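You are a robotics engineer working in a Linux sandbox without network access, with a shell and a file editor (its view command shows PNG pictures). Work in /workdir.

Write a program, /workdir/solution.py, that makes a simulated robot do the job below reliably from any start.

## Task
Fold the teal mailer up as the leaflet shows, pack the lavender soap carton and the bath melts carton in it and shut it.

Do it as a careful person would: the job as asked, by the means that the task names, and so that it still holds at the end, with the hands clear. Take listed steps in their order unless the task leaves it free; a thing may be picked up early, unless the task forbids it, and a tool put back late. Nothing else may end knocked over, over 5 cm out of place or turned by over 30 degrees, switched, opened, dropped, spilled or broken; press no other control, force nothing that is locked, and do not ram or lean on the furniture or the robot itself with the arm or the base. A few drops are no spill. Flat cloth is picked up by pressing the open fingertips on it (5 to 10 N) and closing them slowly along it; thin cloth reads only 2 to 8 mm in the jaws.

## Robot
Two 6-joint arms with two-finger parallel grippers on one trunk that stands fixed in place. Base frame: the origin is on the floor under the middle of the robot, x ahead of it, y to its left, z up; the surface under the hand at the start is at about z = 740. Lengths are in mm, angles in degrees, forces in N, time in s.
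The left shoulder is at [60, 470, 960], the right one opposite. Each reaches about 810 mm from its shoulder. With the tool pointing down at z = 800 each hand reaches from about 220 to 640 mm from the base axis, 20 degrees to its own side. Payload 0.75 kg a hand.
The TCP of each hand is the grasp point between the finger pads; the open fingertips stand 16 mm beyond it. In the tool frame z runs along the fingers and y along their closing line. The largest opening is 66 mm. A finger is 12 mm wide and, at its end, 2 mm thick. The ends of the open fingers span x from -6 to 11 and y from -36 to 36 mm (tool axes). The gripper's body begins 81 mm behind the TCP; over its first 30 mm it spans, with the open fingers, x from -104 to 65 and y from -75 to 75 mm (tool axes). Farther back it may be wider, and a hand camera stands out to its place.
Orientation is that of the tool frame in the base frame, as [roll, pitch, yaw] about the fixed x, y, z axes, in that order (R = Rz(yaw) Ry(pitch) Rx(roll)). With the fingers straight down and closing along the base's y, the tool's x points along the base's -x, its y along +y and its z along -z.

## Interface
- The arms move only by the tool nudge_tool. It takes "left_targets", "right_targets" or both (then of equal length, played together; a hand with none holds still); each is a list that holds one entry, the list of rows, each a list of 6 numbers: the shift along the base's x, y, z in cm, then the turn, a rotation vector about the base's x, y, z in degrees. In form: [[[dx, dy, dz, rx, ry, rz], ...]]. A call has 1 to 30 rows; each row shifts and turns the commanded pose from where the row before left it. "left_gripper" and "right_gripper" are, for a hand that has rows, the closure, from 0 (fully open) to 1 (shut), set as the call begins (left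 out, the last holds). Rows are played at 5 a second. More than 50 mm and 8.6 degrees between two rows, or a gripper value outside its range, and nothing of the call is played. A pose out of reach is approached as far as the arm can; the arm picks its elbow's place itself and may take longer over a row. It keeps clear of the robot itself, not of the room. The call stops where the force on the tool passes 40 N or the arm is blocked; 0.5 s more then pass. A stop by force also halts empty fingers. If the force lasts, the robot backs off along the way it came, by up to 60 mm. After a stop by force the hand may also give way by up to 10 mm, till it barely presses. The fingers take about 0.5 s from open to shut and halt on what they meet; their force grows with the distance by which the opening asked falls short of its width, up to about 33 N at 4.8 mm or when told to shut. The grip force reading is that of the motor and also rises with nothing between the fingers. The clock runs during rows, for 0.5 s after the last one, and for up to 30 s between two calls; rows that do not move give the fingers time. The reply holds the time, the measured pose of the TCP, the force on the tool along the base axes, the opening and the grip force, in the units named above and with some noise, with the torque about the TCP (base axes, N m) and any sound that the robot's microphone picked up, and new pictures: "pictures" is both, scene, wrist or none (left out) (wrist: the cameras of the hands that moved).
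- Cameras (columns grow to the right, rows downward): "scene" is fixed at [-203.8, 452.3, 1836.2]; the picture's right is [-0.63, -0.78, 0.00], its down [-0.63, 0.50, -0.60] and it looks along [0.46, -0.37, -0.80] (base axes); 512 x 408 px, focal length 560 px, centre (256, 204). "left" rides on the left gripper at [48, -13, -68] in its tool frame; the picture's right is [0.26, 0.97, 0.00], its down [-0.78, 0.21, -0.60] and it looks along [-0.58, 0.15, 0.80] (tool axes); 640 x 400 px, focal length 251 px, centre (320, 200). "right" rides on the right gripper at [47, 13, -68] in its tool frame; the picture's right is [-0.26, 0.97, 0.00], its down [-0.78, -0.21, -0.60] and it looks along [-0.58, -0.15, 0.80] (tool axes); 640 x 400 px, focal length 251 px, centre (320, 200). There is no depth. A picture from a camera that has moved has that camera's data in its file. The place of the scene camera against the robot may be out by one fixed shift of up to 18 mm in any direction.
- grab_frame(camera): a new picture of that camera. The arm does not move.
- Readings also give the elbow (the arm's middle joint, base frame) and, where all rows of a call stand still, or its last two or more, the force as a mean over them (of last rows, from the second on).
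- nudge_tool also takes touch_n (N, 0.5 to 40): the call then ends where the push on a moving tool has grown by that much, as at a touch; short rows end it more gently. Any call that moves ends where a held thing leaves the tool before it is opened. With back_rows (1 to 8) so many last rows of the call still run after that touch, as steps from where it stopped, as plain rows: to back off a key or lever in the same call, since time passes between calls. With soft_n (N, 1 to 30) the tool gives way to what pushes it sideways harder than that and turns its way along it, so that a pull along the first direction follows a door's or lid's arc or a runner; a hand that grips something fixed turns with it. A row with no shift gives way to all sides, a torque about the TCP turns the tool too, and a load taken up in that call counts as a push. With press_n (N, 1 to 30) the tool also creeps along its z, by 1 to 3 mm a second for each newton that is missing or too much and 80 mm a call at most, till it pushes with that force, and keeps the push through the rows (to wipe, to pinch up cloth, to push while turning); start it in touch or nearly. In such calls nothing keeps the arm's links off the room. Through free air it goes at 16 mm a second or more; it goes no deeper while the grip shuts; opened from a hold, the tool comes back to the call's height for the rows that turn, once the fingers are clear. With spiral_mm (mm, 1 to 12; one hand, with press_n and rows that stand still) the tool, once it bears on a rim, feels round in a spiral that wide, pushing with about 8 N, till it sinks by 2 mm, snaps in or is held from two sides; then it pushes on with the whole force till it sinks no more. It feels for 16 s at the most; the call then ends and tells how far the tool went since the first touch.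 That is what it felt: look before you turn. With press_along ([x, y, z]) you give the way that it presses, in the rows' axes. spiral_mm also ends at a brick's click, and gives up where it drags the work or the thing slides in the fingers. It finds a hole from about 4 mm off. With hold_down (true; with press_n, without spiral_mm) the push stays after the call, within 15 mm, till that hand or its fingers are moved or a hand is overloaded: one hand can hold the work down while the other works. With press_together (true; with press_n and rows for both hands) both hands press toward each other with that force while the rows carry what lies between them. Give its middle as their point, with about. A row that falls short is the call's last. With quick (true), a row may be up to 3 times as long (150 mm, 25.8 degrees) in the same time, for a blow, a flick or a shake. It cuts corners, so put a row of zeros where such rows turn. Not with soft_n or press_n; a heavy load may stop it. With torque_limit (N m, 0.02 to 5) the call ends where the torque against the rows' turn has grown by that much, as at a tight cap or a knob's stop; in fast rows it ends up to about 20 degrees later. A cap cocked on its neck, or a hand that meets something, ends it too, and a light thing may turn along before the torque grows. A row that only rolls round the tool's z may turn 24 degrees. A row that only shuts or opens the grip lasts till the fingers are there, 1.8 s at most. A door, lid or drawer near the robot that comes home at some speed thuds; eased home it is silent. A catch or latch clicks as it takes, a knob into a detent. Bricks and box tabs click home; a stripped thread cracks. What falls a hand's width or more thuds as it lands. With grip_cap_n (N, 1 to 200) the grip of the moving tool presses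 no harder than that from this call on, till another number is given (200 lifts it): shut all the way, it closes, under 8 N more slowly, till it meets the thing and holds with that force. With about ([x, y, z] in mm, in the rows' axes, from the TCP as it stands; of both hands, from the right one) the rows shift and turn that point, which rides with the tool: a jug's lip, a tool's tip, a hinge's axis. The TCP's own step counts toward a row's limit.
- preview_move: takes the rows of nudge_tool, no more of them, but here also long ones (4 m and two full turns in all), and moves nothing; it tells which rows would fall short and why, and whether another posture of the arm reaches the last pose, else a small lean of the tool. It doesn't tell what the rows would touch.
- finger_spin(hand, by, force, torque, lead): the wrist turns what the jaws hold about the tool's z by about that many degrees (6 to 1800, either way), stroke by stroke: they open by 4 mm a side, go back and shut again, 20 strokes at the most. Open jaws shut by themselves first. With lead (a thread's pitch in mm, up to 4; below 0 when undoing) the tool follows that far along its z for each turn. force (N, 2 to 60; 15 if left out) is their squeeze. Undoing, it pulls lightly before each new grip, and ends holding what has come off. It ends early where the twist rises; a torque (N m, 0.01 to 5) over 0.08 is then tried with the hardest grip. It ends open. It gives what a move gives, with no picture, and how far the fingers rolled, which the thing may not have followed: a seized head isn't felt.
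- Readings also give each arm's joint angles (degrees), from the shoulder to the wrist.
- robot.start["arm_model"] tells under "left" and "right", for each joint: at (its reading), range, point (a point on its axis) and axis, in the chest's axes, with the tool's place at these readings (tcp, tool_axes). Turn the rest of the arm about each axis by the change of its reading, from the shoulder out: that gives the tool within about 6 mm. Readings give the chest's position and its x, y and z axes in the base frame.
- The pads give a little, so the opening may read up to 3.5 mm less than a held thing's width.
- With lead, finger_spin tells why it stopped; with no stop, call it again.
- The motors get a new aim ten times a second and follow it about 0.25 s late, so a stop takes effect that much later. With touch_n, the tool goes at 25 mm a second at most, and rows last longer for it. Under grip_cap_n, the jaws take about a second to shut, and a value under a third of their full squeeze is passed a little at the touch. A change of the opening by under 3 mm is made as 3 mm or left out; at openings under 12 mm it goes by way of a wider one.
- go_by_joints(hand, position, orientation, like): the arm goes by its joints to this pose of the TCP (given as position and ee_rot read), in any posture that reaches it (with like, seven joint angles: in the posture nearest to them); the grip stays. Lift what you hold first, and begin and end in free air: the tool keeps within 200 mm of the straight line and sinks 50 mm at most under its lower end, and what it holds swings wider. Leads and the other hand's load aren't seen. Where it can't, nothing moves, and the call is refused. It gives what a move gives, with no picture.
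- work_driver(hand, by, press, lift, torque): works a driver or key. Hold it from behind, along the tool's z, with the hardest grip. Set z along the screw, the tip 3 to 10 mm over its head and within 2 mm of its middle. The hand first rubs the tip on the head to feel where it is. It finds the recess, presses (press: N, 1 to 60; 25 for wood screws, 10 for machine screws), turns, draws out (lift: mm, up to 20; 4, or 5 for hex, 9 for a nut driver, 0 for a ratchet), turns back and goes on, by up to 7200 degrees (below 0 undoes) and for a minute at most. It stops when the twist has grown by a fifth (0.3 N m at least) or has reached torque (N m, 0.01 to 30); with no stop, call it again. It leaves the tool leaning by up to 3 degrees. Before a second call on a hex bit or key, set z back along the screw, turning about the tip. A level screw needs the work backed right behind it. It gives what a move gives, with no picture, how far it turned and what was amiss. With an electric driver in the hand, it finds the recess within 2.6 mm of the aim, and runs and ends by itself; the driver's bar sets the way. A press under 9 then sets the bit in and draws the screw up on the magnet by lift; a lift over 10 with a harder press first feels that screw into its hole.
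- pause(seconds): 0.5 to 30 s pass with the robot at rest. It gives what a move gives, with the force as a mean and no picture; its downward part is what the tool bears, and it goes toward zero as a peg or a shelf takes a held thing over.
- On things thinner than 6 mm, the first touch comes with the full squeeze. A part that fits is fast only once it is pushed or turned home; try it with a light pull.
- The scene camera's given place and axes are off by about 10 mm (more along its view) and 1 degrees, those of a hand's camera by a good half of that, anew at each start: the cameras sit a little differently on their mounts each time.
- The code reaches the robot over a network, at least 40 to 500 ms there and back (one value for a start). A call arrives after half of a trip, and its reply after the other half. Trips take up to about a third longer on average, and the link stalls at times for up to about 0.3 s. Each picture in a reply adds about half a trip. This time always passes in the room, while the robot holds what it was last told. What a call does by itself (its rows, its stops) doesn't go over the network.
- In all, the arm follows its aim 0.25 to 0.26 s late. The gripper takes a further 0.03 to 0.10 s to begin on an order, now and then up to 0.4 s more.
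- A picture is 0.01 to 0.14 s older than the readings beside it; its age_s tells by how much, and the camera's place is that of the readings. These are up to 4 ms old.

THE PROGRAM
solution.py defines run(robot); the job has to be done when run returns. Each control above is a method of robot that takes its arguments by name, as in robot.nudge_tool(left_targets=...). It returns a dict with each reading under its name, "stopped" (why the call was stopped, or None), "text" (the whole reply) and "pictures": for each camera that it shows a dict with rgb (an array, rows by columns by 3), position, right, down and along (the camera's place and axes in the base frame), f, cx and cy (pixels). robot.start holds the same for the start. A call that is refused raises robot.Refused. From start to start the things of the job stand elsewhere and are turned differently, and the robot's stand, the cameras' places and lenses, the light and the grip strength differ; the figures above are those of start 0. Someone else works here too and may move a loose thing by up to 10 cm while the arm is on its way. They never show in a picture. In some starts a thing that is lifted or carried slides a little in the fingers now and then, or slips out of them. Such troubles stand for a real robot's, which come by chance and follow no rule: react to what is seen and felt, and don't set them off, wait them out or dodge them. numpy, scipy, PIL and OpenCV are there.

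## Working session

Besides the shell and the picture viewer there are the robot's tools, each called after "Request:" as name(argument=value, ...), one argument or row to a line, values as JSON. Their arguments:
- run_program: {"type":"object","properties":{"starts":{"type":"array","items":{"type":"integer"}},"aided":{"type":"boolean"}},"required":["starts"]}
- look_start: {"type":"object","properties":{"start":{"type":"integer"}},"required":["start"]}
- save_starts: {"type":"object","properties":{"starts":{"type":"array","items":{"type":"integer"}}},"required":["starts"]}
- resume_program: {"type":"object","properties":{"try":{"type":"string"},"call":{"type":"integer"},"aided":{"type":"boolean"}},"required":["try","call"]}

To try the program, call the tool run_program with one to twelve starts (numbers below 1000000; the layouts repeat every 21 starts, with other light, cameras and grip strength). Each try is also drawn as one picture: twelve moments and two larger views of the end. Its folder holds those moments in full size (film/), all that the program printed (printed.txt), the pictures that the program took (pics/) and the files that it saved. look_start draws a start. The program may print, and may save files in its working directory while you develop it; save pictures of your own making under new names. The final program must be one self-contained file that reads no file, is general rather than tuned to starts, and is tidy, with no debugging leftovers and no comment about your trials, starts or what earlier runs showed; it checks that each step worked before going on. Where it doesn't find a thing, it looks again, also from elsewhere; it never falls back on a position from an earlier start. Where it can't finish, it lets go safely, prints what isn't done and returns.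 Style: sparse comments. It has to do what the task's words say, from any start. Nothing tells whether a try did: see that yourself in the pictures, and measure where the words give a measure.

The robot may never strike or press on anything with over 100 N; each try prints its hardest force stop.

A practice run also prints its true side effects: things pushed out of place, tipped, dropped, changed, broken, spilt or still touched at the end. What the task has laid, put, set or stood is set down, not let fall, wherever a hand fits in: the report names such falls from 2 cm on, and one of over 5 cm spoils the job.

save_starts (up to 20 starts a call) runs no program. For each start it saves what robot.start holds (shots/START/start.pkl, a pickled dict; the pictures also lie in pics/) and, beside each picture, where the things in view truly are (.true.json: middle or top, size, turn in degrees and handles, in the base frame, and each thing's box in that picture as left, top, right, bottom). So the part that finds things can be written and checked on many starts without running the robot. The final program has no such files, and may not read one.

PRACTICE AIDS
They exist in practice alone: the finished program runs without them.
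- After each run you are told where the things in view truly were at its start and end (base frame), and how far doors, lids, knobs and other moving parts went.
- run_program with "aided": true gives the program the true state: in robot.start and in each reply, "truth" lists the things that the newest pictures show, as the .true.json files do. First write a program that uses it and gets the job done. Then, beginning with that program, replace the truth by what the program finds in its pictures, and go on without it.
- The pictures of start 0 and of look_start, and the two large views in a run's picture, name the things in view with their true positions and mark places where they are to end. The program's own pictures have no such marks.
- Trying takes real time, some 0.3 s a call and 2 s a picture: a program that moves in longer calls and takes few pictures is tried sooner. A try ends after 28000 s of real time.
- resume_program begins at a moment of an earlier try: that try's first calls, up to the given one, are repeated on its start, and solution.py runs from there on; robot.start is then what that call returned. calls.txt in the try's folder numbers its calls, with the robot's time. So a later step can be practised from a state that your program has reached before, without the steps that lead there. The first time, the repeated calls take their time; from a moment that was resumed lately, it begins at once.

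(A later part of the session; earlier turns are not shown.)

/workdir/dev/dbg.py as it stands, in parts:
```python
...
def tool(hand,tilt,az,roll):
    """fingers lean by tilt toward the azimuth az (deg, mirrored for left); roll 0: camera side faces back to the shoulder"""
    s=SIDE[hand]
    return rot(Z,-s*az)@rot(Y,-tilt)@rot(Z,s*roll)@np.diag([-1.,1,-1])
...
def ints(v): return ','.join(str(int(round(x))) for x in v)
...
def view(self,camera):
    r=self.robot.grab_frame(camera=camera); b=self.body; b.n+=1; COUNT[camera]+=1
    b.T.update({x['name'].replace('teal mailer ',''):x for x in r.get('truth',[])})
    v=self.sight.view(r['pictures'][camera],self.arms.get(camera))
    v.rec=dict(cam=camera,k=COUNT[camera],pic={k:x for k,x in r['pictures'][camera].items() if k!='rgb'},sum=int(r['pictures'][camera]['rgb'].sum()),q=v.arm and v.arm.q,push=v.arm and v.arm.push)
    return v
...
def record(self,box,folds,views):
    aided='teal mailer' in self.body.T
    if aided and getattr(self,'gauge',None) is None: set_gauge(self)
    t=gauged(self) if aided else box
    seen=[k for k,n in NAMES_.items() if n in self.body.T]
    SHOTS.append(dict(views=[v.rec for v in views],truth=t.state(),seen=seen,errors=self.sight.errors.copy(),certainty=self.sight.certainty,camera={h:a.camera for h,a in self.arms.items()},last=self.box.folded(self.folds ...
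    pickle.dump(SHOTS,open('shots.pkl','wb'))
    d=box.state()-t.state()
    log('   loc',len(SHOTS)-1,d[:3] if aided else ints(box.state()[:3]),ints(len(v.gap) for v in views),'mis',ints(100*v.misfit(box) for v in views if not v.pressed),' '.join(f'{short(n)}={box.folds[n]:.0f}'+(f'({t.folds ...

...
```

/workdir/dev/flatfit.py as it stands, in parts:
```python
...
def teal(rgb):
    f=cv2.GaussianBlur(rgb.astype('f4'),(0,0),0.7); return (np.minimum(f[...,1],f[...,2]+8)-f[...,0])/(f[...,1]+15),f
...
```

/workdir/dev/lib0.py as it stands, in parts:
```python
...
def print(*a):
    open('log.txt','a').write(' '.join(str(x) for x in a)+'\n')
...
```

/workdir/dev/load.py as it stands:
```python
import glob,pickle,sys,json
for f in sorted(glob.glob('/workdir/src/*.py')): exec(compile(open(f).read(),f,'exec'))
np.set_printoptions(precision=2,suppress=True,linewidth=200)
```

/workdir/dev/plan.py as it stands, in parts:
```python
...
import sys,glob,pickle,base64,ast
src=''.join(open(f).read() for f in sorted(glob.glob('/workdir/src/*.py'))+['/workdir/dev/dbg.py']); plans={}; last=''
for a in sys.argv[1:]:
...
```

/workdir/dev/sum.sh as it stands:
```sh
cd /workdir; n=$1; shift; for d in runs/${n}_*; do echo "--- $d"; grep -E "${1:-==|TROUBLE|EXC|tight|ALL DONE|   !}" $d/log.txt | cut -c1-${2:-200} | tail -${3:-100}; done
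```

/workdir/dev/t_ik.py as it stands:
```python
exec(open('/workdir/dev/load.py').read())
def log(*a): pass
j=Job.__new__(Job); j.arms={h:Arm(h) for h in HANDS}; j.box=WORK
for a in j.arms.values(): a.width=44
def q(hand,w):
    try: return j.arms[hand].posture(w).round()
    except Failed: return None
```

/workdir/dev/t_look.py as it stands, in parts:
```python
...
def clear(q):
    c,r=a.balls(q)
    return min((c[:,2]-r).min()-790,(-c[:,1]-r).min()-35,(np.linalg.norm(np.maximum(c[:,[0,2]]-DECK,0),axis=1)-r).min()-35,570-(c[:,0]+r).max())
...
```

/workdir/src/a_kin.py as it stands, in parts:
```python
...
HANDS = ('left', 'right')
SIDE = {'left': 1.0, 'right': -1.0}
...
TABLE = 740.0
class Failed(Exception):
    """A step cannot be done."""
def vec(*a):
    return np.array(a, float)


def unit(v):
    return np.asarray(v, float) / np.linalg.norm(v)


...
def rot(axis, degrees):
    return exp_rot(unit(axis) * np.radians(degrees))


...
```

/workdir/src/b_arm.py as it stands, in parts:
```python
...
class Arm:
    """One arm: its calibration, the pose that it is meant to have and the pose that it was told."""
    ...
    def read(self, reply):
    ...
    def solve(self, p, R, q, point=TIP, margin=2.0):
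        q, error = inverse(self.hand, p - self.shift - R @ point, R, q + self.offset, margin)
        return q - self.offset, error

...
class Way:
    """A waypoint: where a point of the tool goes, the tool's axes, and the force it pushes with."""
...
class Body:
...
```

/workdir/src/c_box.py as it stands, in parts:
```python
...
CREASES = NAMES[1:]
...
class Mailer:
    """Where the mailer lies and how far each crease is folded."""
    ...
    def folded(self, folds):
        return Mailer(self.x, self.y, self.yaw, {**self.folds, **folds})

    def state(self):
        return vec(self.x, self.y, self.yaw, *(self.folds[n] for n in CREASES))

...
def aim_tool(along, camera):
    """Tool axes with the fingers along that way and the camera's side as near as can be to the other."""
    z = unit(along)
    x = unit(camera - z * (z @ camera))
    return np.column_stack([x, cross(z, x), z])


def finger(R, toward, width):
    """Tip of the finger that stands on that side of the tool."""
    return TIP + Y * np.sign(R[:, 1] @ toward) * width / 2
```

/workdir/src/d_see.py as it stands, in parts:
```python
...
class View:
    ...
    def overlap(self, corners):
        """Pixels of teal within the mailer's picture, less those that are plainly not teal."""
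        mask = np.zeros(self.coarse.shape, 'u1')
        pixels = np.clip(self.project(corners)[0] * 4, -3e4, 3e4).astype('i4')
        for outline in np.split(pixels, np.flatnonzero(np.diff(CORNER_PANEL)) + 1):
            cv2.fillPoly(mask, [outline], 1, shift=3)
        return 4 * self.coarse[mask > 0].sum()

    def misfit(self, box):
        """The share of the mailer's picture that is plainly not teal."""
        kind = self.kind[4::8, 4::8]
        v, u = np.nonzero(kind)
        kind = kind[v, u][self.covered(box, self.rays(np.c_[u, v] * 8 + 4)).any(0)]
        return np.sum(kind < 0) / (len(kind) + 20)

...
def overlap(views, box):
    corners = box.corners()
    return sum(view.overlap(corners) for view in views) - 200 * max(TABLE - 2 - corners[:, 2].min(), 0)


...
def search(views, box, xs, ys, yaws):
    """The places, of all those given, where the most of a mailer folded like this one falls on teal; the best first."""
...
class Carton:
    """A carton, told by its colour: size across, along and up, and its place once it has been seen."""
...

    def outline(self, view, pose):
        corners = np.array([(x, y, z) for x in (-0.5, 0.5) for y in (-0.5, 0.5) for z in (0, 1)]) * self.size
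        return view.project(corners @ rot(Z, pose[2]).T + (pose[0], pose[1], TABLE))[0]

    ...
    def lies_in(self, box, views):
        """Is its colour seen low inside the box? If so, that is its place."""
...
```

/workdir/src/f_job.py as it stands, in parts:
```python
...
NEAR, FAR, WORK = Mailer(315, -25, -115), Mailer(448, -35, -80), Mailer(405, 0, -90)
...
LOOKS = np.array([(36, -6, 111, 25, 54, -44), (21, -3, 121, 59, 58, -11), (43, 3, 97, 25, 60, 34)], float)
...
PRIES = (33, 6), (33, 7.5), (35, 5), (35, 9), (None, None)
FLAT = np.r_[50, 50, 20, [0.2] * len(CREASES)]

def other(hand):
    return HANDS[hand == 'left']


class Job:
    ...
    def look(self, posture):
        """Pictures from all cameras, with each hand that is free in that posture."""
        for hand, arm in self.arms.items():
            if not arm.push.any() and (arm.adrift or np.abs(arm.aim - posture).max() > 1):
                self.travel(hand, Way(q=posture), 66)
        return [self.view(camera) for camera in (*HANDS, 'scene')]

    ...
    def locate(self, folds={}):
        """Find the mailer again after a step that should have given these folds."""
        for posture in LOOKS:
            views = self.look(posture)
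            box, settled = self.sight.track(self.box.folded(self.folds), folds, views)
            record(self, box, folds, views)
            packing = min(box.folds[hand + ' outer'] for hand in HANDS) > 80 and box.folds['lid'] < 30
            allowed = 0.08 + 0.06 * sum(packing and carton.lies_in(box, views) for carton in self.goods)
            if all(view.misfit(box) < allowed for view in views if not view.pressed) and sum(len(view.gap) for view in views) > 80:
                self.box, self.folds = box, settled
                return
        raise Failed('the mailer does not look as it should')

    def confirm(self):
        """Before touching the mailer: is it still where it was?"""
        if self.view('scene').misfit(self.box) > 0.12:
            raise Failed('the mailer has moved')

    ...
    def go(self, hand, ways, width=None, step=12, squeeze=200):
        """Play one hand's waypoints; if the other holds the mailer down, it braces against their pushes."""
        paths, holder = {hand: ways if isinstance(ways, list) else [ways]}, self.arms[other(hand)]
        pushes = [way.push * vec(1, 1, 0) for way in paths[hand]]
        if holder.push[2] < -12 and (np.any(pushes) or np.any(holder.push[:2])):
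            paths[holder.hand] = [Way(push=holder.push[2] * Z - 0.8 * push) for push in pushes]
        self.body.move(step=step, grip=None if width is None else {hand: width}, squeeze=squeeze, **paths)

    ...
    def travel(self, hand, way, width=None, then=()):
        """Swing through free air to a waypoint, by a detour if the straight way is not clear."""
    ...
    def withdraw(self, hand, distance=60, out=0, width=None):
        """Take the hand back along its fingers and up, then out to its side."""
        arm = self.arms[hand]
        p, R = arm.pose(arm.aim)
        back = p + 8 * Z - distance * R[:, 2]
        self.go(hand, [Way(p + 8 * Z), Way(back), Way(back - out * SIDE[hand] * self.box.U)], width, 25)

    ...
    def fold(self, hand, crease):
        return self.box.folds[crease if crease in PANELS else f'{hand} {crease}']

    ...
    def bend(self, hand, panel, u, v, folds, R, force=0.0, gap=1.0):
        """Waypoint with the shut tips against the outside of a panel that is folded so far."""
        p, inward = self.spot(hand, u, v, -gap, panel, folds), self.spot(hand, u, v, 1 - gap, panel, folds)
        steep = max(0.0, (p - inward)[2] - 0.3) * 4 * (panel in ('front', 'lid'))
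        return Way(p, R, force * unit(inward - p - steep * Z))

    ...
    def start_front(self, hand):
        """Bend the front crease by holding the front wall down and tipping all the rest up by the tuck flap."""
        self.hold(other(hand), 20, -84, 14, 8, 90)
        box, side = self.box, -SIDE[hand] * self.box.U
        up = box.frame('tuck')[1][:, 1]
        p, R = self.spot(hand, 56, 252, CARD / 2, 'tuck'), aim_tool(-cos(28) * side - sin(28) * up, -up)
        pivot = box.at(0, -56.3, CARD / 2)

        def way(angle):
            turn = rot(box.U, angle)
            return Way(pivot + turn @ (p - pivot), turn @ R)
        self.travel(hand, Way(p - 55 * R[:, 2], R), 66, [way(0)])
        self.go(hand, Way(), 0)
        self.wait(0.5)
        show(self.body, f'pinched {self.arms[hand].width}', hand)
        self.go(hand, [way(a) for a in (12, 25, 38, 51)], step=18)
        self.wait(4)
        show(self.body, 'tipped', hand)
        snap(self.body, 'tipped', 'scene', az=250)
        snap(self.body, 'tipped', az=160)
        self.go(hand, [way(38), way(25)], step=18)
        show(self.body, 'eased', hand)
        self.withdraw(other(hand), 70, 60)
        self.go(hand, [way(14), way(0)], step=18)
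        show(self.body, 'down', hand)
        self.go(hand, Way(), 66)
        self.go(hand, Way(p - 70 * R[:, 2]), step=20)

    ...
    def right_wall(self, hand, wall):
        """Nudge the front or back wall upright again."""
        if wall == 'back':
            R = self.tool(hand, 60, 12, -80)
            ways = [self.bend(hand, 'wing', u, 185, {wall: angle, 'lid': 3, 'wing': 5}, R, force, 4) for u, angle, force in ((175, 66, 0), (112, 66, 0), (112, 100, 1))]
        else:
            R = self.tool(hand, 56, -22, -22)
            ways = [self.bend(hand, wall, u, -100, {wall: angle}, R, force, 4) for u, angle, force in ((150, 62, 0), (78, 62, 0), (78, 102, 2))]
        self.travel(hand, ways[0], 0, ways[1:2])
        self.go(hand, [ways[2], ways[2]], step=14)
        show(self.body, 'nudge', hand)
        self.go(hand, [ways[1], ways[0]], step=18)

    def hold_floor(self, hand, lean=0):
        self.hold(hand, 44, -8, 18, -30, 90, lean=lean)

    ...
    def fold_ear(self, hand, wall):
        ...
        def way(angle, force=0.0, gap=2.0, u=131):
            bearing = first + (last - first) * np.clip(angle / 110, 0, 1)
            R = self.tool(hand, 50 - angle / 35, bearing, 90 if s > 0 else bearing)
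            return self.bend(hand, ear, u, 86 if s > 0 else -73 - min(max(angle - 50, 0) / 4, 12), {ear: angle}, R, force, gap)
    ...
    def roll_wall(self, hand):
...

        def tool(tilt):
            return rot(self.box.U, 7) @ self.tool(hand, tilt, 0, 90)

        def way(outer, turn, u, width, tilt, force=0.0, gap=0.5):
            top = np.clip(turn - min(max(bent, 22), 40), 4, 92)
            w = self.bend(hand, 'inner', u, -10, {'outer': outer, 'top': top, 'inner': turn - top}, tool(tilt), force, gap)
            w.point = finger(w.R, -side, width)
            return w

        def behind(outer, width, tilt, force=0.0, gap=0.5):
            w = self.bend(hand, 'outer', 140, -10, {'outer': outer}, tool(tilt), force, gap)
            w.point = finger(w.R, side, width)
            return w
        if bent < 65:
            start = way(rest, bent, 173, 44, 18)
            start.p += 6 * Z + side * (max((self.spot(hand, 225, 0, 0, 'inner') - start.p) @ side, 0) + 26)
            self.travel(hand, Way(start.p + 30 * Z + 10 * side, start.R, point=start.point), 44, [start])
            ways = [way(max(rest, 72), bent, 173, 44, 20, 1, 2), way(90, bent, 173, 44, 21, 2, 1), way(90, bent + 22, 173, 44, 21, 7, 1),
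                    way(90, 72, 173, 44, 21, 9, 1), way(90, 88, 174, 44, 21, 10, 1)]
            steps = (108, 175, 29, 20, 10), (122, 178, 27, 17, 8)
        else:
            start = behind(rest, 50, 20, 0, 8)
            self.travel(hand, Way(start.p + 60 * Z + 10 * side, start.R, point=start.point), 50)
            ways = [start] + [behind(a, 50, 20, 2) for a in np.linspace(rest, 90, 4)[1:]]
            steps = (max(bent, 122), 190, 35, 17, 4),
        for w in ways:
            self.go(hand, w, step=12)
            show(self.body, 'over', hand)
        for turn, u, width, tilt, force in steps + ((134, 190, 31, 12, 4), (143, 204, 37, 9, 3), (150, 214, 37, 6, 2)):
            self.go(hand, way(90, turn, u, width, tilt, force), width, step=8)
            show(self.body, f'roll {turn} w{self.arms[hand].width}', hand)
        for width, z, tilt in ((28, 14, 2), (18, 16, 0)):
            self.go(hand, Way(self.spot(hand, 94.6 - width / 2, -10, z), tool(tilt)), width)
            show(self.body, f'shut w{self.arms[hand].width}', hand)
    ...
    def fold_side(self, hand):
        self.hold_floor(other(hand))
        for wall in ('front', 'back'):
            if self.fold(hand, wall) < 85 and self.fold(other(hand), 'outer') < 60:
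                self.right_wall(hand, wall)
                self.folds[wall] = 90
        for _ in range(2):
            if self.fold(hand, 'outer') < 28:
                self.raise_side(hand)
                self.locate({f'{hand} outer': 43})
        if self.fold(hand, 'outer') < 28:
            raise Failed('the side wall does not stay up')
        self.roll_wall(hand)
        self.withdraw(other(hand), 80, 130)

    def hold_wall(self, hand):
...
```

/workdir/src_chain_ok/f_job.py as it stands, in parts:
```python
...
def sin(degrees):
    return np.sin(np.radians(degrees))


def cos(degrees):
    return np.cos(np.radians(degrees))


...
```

```bash
cd /workdir && python3 - <<'E'
s=open('src/f_job.py').read()
s=s.replace('''            allowed = 0.08 + 0.06 * sum(packing and carton.lies_in(box, views) for carton in self.goods)
            if all(view.misfit(box) < allowed for view in views if not view.pressed) and sum(len(view.gap) for view in views) > 80:
''','''            for carton in self.goods * packing:
                carton.lies_in(box, views)
            free = [view for view in views if not view.pressed]
            if all(self.agrees(view, box) for view in free) and overlap(free, box) > 8000:
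''')
s=s.replace('''    def confirm(self):
        """Before touching the mailer: is it still where it was?"""
        if self.view('scene').misfit(self.box) > 0.12:
''','''    def agrees(self, view, box):
        return view.misfit(box, [carton for carton in self.goods if carton.inside]) < 0.1

    def confirm(self):
        """Before touching the mailer: is it still where it was?"""
        if not self.agrees(self.view('scene'), self.box):
''')
s=s.replace('''        def tool(tilt):
            return rot(self.box.U, 7) @ self.tool(hand, tilt, 0, 90)

        def way(outer, turn, u, width, tilt, force=0.0, gap=0.5):
            top = np.clip(turn - min(max(bent, 22), 40), 4, 92)
            w = self.bend(hand, 'inner', u, -10, {'outer': outer, 'top': top, 'inner': turn - top}, tool(tilt), force, gap)
            w.point = finger(w.R, -side, width)
            return w

        def behind(outer, width, tilt, force=0.0, gap=0.5):
            w = self.bend(hand, 'outer', 140, -10, {'outer': outer}, tool(tilt), force, gap)
            w.point = finger(w.R, side, width)
            return w
        if bent < 65:
            start = way(rest, bent, 173, 44, 18)
''','''        def tool(tilt, twist=0):
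            return rot(self.box.U, 7) @ self.tool(hand, tilt, 0, 90 + twist)

        def way(outer, turn, u, width, tilt, force=0.0, gap=0.5):
            top = np.clip(turn - min(max(bent, 22), 40), 4, 92)
            w = self.bend(hand, 'inner', u, -10, {'outer': outer, 'top': top, 'inner': turn - top}, tool(tilt, TW * (90 - outer) / 45), force, gap)
            w.point = finger(w.R, -side, width)
            return w

        def behind(outer, width, tilt, force=0.0, gap=0.5):
            w = self.bend(hand, 'outer', 156, -10, {'outer': outer}, tool(tilt, TW2 * (tilt - 20) / 10), force, gap)
            w.point = finger(w.R, side, width) - 10 * Z
            return w
        if bent < 65:
            start = way(rest, bent, 173, 44, 18)
''')
s=s.replace('''            start = behind(rest, 50, 20, 0, 8)
            self.travel(hand, Way(start.p + 60 * Z + 10 * side, start.R, point=start.point), 50)
            ways = [start] + [behind(a, 50, 20, 2) for a in np.linspace(rest, 90, 4)[1:]]
            steps = (max(bent, 122), 190, 35, 17, 4),
''','''            start = behind(rest, 58, 30, 0, 7)
            self.travel(hand, Way(start.p + 50 * Z + 10 * side, start.R, point=start.point), 58)
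            ways = [start, behind((rest + 90) / 2, 58, 26, 2), behind(90, 58, 20, 2)]
            steps = (108, 177, 29, 20, 6), (122, 178, 27, 17, 8)
''')
s=s.replace('''        for wall in ('front', 'back'):
            if self.fold(hand, wall) < 85 and self.fold(other(hand), 'outer') < 60:
                self.right_wall(hand, wall)
                self.folds[wall] = 90
''','''        loose = self.fold(other(hand), 'outer') < 80
        for wall in ('front', 'back') * loose:
            self.right_wall(hand, wall)
''')
s=s.replace('''            raise Failed('the side wall does not stay up')
''','''            raise Failed('the side wall does not stay up')
        if loose and self.fold(hand, 'back') < 84:
            self.right_wall(hand, 'back')
''')
s=s.replace('''        self.go(hand, [ways[1], ways[0]], step=18)
''','''        self.go(hand, [ways[1], ways[0]], step=18)
        self.folds[wall] = 90
        self.box = self.box.folded({wall: 90})
''')
s=s.replace("FLAT = np.r_","TW, TW2 = 20, 25\nFLAT = np.r_")
open('src/f_job.py','w').write(s)

s=open('src/d_see.py').read()
s=s.replace('''    def misfit(self, box):
        """The share of the mailer's picture that is plainly not teal."""
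        kind = self.kind[4::8, 4::8]
''','''    def misfit(self, box, cartons=()):
        """The share of the mailer's picture, less these cartons, that is plainly not teal."""
        kind = self.kind.copy()
        for carton in cartons:
            outline = carton.outline(self, (carton.x, carton.y, box.yaw), 1.5)
            cv2.fillConvexPoly(kind, cv2.convexHull(np.clip(outline, -3e4, 3e4).astype('i4')), 0)
        kind = kind[4::8, 4::8]
''')
s=s.replace('''    def outline(self, view, pose):
        corners = np.array([(x, y, z) for x in (-0.5, 0.5) for y in (-0.5, 0.5) for z in (0, 1)]) * self.size
''','''    def outline(self, view, pose, scale=1.0):
        corners = np.array([(x, y, z) for x in (-0.5, 0.5) for y in (-0.5, 0.5) for z in (0, 1)]) * self.size * scale
''')
open('src/d_see.py','w').write(s)
s=open('dev/dbg.py').read()
s=s.replace("ints(len(v.gap) for v in views),'mis',ints(100*v.misfit(box) for","round(overlap([v for v in views if not v.pressed],box)/1000),'mis',ints(100*v.misfit(box,[c for c in self.goods if c.inside]) for")
open('dev/dbg.py','w').write(s)
E
cat > dev/dry.py <<'E'
# kinematic dry run of each manoeuvre over scattered poses: python3 dev/dry.py N [regex]
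exec(open('/workdir/dev/load.py').read())
import traceback,collections
for a in sys.argv[3:]: exec(a)
rng=np.random.default_rng(1); NOTES=[]
def log(*a):
    if 'tight' in a[0]: NOTES.append(f'tight {a[1]} {a[2]}/{a[3]}')
def show(*a,**k): pass
snap=checkpoint=show
QS=[]
_plan=Body.plan
def plan(self,paths,step,turn):
    r=_plan(self,paths,step,turn)
    for h in r: QS.extend(q for q,_ in r[h])
    return r
Body.plan=plan
def play(self,poses,hands,order):
    for h in hands:
        if h+'_gripper' in order: self.arms[h].width=66*(1-order[h+'_gripper'])
Body.play=play
_move=Body.move
def move(self,*a,**k):
    _move(self,*a,**k)
    for x in self.arms.values(): x.q=x.aim
Body.move=move
def sync(self,h,q): a=self.arms[h]; a.q=a.aim=q; a.adrift=False; a.push=np.zeros(3)
Body.sync=sync
def locate(self,folds={}):
    self.look(LOOKS[0]); self.box=self.box.folded(folds)
Job.locate=locate; Job.view=Job.confirm=Job.wait=lambda *a:None; Job.holds=lambda *a:True; Carton.find=lambda *a:True
def make(goal,folds,dp,dy):
    j=Job.__new__(Job); b=j.body=Body.__new__(Body); j.arms=b.arms={h:Arm(h) for h in HANDS}; b.clicks=0; j.floor=np.zeros(3); j.folds={}
    for h,a in j.arms.items():
        a.offset=rng.normal(size=6)*(0.7,0.4,0.4,1.8,1.5,1.8); a.shift=rng.normal(size=3)*2; a.width=66; a.force=vec(0,0,9); a.told=None; b.sync(h,LOOKS[0])
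    r=rng.uniform(-1,1,3); F={}
    for n,v in folds.items():
        v=rng.uniform(*v) if isinstance(v,tuple) else v
        for m in CREASES:
            if m==n or m.endswith(' '+n): F[m]=v
    j.box=Mailer(goal.x+dp*r[0],goal.y+dp*r[1],goal.yaw+dy*r[2],F)
    j.goods=Carton('l',(52,76,19),None),Carton('b',(46,70,18),None); j.cartons=dict(zip(HANDS,j.goods))
    for h,c in j.cartons.items(): c.x,c.y,c.yaw=350+rng.normal()*5,SIDE[h]*rng.choice([410,410,430,470]),90+40*SIDE[h]+rng.normal()*3
    return j
W={'front':(78,92),'back':(68,88)}; E={**W,'front ear':82,'back ear':82}
R={**E,'front':90,'back':89,'right outer':90,'right top':88,'right inner':92}; B={**R,'outer':90,'top':88,'inner':92}
CASES=[('raise_back','right',NEAR,{},12,6),('start_front','right',Mailer(375,-25,-116),{'back':(35,44)},14,7),('crease_back','right',Mailer(370,-20,-118),{'back':(35,44),'front':20},16,7),
 ('shift',FAR,Mailer(368,-15,-119),{'back':(66,88),'front':20},16,7),('raise_front','right',FAR,{'back':(66,85),'front':20},14,7),('crease_front','right',FAR,{'back':(66,85),'front':(45,55)},14,7),
 ('shift',WORK,FAR,{'back':(66,85),'front':90},14,7),('fold_ears','left',WORK,{**W,'front ear':(-33,0),'back ear':(-15,0)},10,5),('fold_ears','right',WORK,{**W,'front ear':(-33,0),'back ear':(-15,0)},10,5),
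 ('fold_side','right',WORK,E,12,6),('fold_side','left',WORK,R,14,7),('fold_side','right',WORK,{**E,'right outer':(40,55),'right top':40,'right inner':75},12,6),('fold_side','left',WORK,{**R,'left outer':(40,55),'left top':40,'left inner':75},14,7),
 ('pack','left',WORK,B,15,7),('pack','right',WORK,B,15,7),('fold_flaps','right',WORK,B,15,7),('fold_flaps','left',WORK,{**B,'tuck':72,'right wing':97},15,7),('shut','left',WORK,{**B,'tuck':72,'wing':97},15,7)]
for k,(name,arg,goal,folds,dp,dy) in enumerate(CASES):
    if len(sys.argv)>2 and not re.search(sys.argv[2],name): continue
    bad=collections.Counter(); QS.clear(); ex={}
    for i in range(int(sys.argv[1])):
        j=make(goal,folds,dp,dy); NOTES.clear(); st=j.box.state()[:3].round()
        try: getattr(j,name)(arg)
        except Failed as e:
            key=' '.join(f'{f.name}:{f.lineno}' for f in traceback.extract_tb(e.__traceback__) if 'f_job' in f.filename and f.name not in('go',)); bad[key]+=1; ex[key]=f'{st} {str(e)[-62:]}'
        for n in set(NOTES): bad[n.split('/')[0][:11]]+=1; ex[n.split('/')[0][:11]]=n
    Q=np.array(QS); print(k,name,arg if isinstance(arg,str) else '','j6',round(np.abs(Q[:,5]).max()),'j5',round(Q[:,4].min()),'j2',round(Q[:,1].max()))
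    for key,n in bad.items(): print('     ',n,key,ex[key])
E
time python3 dev/dry.py 10 fold_side
```

```text
9 fold_side right j6 172 j5 18 j2 54
      7 fold_side:555 roll_wall:513 [395.  10. -89.] reach [ 389. -166.  808.] (9, [ 34.  22. 114.  23.  33. 173.])
      2 fold_side:546 right_wall:417 travel:135 [409.   2. -94.] the right arm cannot reach [ 317. -142.  777.]
      1 fold_side:555 roll_wall:503 travel:135 [412.   3. -92.] the right arm cannot reach [ 396. -206.  833.]
10 fold_side left j6 172 j5 11 j2 45
      6 fold_side:555 roll_wall:513 [400.   5. -89.] ot reach [388. 181. 808.] (8, [ 33.  20. 117.  24.  28. 173.])
      4 fold_side:555 roll_wall:503 travel:135 [414.  12. -84.] the left arm cannot reach [384. 220. 833.]
11 fold_side right j6 173 j5 25 j2 55
      3 fold_side:546 right_wall:417 travel:135 [394. -12. -92.] the right arm cannot reach [ 307. -159.  777.]
      7 fold_side:555 roll_wall:513 [411.   5. -85.] each [ 411. -114.  799.] (10, [ 41.  30. 100.  32.  33. 172.])
12 fold_side left j6 171 j5 21 j2 44
      10 fold_side:555 roll_wall:513 [403.   7. -94.] t reach [401. 123. 800.] (10, [ 42.  29. 103.  33.  30. 174.])
real	0m5.186s
user	0m5.079s
sys	0m0.113s
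```

```bash
cd /workdir && sed -i 's/^TW, TW2 = 20, 25/TW, TW2 = -22, -28/' src/f_job.py && time python3 dev/dry.py 24
```

```text
0 raise_back right j6 165 j5 36 j2 52
1 start_front right j6 173 j5 10 j2 53
      3 start_front:371 withdraw:155 [ 378.  -32. -121.] ch [359.  93. 819.] (4, [  45.   32.   89.   16.   57. -174.])
      1 start_front:364 [ 362.  -17. -122.] reach [ 340.  -70. 1025.] (0, [ 53.  -6. 122.  79.   1. -78.])
2 crease_back right j6 163 j5 28 j2 65
3 shift  j6 91 j5 17 j2 47
4 raise_front right j6 144 j5 21 j2 55
5 crease_front right j6 164 j5 21 j2 52
6 shift  j6 89 j5 27 j2 42
7 fold_ears left j6 177 j5 18 j2 56
      2 fold_ears:451 fold_ear:441 travel:135 [402.   2. -87.] the left arm cannot reach [278. 150. 752.]
8 fold_ears right j6 174 j5 18 j2 55
      2 fold_ears:451 fold_ear:441 travel:135 [399.  -9. -92.] the right arm cannot reach [ 275. -156.  754.]
9 fold_side right j6 175 j5 17 j2 57
      8 fold_side:546 right_wall:417 travel:135 [394. -11. -95.] the right arm cannot reach [ 299. -153.  777.]
10 fold_side left j6 172 j5 13 j2 46
11 fold_side right j6 175 j5 25 j2 57
      5 fold_side:546 right_wall:417 travel:135 [395.   9. -91.] the right arm cannot reach [ 310. -139.  777.]
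12 fold_side left j6 166 j5 18 j2 46
13 pack left j6 136 j5 16 j2 52
14 pack right j6 136 j5 15 j2 53
15 fold_flaps right j6 109 j5 28 j2 63
16 fold_flaps left j6 106 j5 27 j2 61
17 shut left j6 161 j5 20 j2 47
real	0m46.774s
user	0m46.893s
sys	0m0.072s
```

```bash
cd /workdir && python3 - <<'E'
exec(open('/workdir/dev/t_ik.py').read())
def allq(hand,w):
    a=j.arms[hand]; out=[]
    for twist, roll in ((0, 0), (0, 110), (0, -110), (100, 60), (100, -60)):
        q, error = a.solve(w.p, w.R, vec(35, 20, 100, twist, 60, roll), w.point)
        out.append((ints(q),round(error,1)))
    return out
def ints(v): return ','.join(str(int(round(x))) for x in v)
hand='right'
for box in (Mailer(395,-10,-95),Mailer(405,0,-90),Mailer(415,10,-85)):
  j.box=box
  for t,b,c in ((56,-22,-22),(56,-22,-45),(56,-22,-60),(50,-22,-22)):
    R=j.tool(hand,t,b,c)
    print(t,b,c,[q(hand,j.bend(hand,'front',u,-100,{'front':a},R,0,4)) for u,a in ((150,62),(78,62),(78,102))])
j.box=Mailer(399,-9,-92,{'front':80}); 
for c in (-10,-25,-40):
  for rest in (0,-33):
    R=j.tool(hand,50-rest/35,-10,c); w=j.bend(hand,'front ear',175,-73,{'front ear':rest},R,0,16); print(c,rest,w.p.round(),allq(hand,w)[:5:3])
E
```

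```text
56 -22 -22 [array([  45.,   27.,  146.,  160.,   49., -177.]), array([  54.,   30.,  134.,  169.,   40., -176.]), array([  50.,   30.,  131.,  161.,   37., -172.])]
56 -22 -45 [array([  44.,   28.,  146.,  160.,   50., -140.]), array([  54.,   30.,  134.,  168.,   40., -139.]), array([  49.,   30.,  131.,  161.,   37., -135.])]
56 -22 -60 [array([  44.,   28.,  146.,  159.,   50., -123.]), array([  54.,   30.,  134.,  168.,   40., -122.]), array([  49.,   30.,  131.,  160.,   37., -118.])]
50 -22 -22 [array([  46.,   23.,  144.,  159.,   38., -174.]), array([  55.,   27.,  131.,  167.,   29., -174.]), array([  50.,   27.,  128.,  157.,   26., -168.])]
56 -22 -22 [array([  38.,   28.,  141.,  146.,   47., -173.]), array([  49.,   31.,  130.,  155.,   39., -171.]), array([  45.,   31.,  126.,  147.,   36., -165.])]
56 -22 -45 [array([  38.,   28.,  141.,  145.,   47., -135.]), array([  49.,   31.,  130.,  154.,   39., -133.]), array([  45.,   31.,  126.,  146.,   36., -128.])]
56 -22 -60 [array([  38.,   29.,  141.,  145.,   47., -118.]), array([  49.,   31.,  130.,  154.,   39., -116.]), array([  45.,   31.,  126.,  146.,   36., -111.])]
50 -22 -22 [array([  40.,   25.,  139.,  142.,   36., -167.]), array([  50.,   29.,  128.,  150.,   29., -165.]), array([  46.,   29.,  124.,  140.,   26., -157.])]
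56 -22 -22 [array([  33.,   30.,  135.,  131.,   45., -166.]), array([  45.,   33.,  126.,  140.,   38., -164.]), array([  42.,   33.,  121.,  132.,   36., -157.])]
56 -22 -45 [array([  33.,   30.,  134.,  131.,   45., -129.]), array([  44.,   33.,  126.,  140.,   38., -126.]), array([  41.,   33.,  121.,  132.,   36., -120.])]
56 -22 -60 [array([  33.,   30.,  134.,  131.,   45., -111.]), array([  44.,   33.,  126.,  140.,   38., -109.]), array([  41.,   33.,  121.,  132.,   36., -102.])]
50 -22 -22 [array([  35.,   27.,  133.,  126.,   36., -159.]), array([  46.,   30.,  124.,  133.,   29., -155.]), array([  43.,   31.,  119.,  123.,   27., -146.])]
-10 0 [ 317. -181.  755.] [('30,30,139,124,43,-168', np.float64(0.0)), ('30,30,139,124,43,-168', np.float64(0.0))]
-10 -33 [ 275. -157.  747.] [('40,31,143,139,47,-173', np.float64(4.7)), ('40,31,143,139,47,-173', np.float64(4.7))]
-25 0 [ 317. -181.  755.] [('30,30,139,124,43,-145', np.float64(0.0)), ('30,30,139,124,43,-145', np.float64(0.0))]
-25 -33 [ 275. -157.  747.] [('40,32,143,139,47,-152', np.float64(0.0)), ('40,32,143,139,47,-152', np.float64(0.0))]
-40 0 [ 317. -181.  755.] [('30,30,139,123,43,-126', np.float64(0.0)), ('30,30,139,123,43,-126', np.float64(0.0))]
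-40 -33 [ 275. -157.  747.] [('40,32,143,138,47,-133', np.float64(0.0)), ('40,32,143,138,47,-133', np.float64(0.0))]
```

```bash
cd /workdir && python3 - <<'E'
s=open('src/f_job.py').read()
s=s.replace("R = self.tool(hand, 56, -22, -22)","R = self.tool(hand, 56, -22, -36)")
s=s.replace("R = self.tool(hand, 50 - angle / 35, bearing, 90 if s > 0 else bearing)","R = self.tool(hand, 50 - angle / 35, bearing, 90 if s > 0 else bearing + min(angle, 0) / 2.5)")
s=s.replace("""        return Way(p, R, force * unit(inward - p - steep * Z))""","""        return Way(np.maximum(p, (0, -999, TABLE + 8)), R, force * unit(inward - p - steep * Z))""")
s=s.replace("""        back = p + 8 * Z - distance * R[:, 2]
        self.go(hand, [Way(p + 8 * Z), Way(back), Way(back - out * SIDE[hand] * self.box.U)], width, 25)""","""        back, unwind = p + 8 * Z - distance * R[:, 2], SIDE[hand] * (arm.aim[5] - np.clip(arm.aim[5], -155, 155))
        self.go(hand, [Way(p + 8 * Z), Way(back), Way(back - out * SIDE[hand] * self.box.U, R @ rot(Z, unwind))], width, 25)""")
s=s.replace("aim_tool(-cos(28) * side - sin(28) * up, -up)","aim_tool(-cos(SF) * side - sin(SF) * up, -up)")
s=s.replace("TW, TW2 = -22, -28","TW, TW2, SF = -22, -28, 28")
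open('src/f_job.py','w').write(s)
E
for v in 20 28 36; do python3 dev/dry.py 60 start_front SF=$v; done; python3 dev/dry.py 30 'ears|side'
```

```text
1 start_front right j6 173 j5 12 j2 56
      1 start_front:364 [ 364.  -32. -122.]  333.  -79. 1024.] (12, [  55.   -7.  129.  172.   11. -172.])
1 start_front right j6 172 j5 6 j2 59
      5 start_front:364 [ 371.  -12. -122.] reach [ 347.  -63. 1024.] (0, [ 55.  -4. 121.  75.   4. -77.])
1 start_front right j6 172 j5 13 j2 64
7 fold_ears left j6 168 j5 15 j2 57
8 fold_ears right j6 170 j5 18 j2 56
9 fold_side right j6 171 j5 15 j2 55
10 fold_side left j6 169 j5 8 j2 46
11 fold_side right j6 167 j5 18 j2 59
12 fold_side left j6 169 j5 19 j2 45
```

```bash
cd /workdir && for d in runs/074_* runs/075_* runs/079_*; do echo "$(basename $d) $(grep '   carton' $d/log.txt | sed 's/.*\] \[/[/' | tr -s ' ' | tr '\n' ' ') $(grep -c TROUBLE $d/log.txt) $(cat $d/printed.txt | head -c 200)"; done; sh dev/sum.sh 079 '==|pried' 150 | head -24
```

```text
074_start11 [-0.1 -1.1 -0.6] [-0.4 2.3 -0.7] [-0.9 -1.1 0.6]  0 
074_start13 [-3.1 1.3 -1.3] [-0.6 -0.1 1.4]  0 
074_start19  0 
074_start2  0 
074_start3  0 
074_start4 [-1.2 -4.1 0.5] [ 0.9 -1.8 -0.6] [-0.8 -0. 0.4]  0 
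075_start11 [-0.4 -1. -0.4] [-0.2 3.2 0.6]  2 
075_start13 [-2.8 0.4 0.3] [-0.7 0.8 -1.7]  2 
075_start19 [ 1.3 0.9 -0.4] [0.9 2.4 0.6]  2 
075_start2 [-3.2 1.3 -0.4] [-1.5 -0.8 -1.5]  2 
075_start3 [-1.8 1.5 0.1] [-0.9 1.3 1.4]  4 
079_start0 [-2. -0.9 0.8] [ 0.5 0.3 -1.7]  5 
079_start5 [-0.4 -0.5 -1. ] [-61.9 -31.1 -0.8] [-0.1 0.1 -0.1] [-3. -1.6 -0.2]  2 
079_start7 [-1.1 -1. -1.4] [-0.6 5.7 -0.6]  3 
079_start9 [0.5 0. 0.3] [ 0. 0.1 -0.3]  3 
--- runs/079_start0
#37 83s == find the mailer and the cartons  | 256,21 -76.0   
#59 121s == move the lavender soap carton aside  | 256,21 -76.0   
#77 152s == move the bath melts carton aside  | 256,21 -76.0   
#100 192s == slide the blank into reach  | 312,-27 -110.0   
#122 240s pried 33 slip 0.9 floor 1.2 r:e0,1,-1 F8,-2,1 | 313,-30 -110.0  BW=24 L=14 RLW=5 
#142 288s == raise the back wall  | 374,-33 -112.0   
#170 352s == bend the front wall  | 377,-37 -113.0  BW=40 
#198 423s == crease the back wall  | 374,-36 -114.0  BW=88 RBE=-14 
#221 463s == slide the mailer away  | 426,-41 -88.0  RBE=-14 
#244 501s == slide the mailer away  | 443,-37 -83.0  FW=23 
#271 549s == raise the front wall  | 442,-36 -82.0  FW=54 
#299 613s == crease the front wall  | 444,-35 -82.0  FW=93 LFE=-35 RFE=-35 
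#321 649s == slide the mailer back  | 411,-2 -90.0  LFE=-35 RFE=-35 
#349 731s == fold the left ears in  | 411,-2 -90.0  LBE=82 LFE=83 RFE=-35 
#377 814s == fold the right ears in  | 410,0 -89.0  LBE=82 LFE=83 RBE=84 RFE=85 
#400 872s pried 44 slip 0.9 floor 1.1 r:e0,0,-1 F-5,-11,7 | 412,2 -87.0  BW=89 RIW=37 RLW=6 RWT=10 
#426 917s == roll the right side wall  | 412,5 -87.0  LBE=82 LFE=83 RFE=86 RIW=18 RLW=6 ROW=43 
#443 942s == roll the right side wall  | 409,10 -87.0  LBE=82 LFE=83 RFE=85 RIW=18 RLW=6 ROW=42 
#494 1030s == roll the right side wall  | 407,11 -87.0  LBE=82 LFE=83 RBE=90 RFE=90 RIW=92 RLW=6 ROW=90 RWT=87 
#521 1075s == roll the left side wall  | 405,5 -86.0  FW=89 LBE=82 LFE=83 RBE=90 RIW=92 RLW=6 ROW=90 RWT=88 
#545 1115s == roll the left side wall  | 402,0 -85.0  FW=89 LBE=82 LFE=82 RBE=90 RFE=90 RIW=92 RLW=6 ROW=90 RWT=88 
#563 1153s pried 44 slip 1.3 floor 0.9 l:e2,-2,1 F-3,9,6 | 403,-1 -84.0  LIW=39 LWT=11 
#600 1220s == roll the left side wall  | 403,-7 -84.0  FW=89 LBE=84 LFE=85 LIW=19 LOW=43 RFE=90 RIW=92 RLW=6 ROW=90 RWT=88 
```

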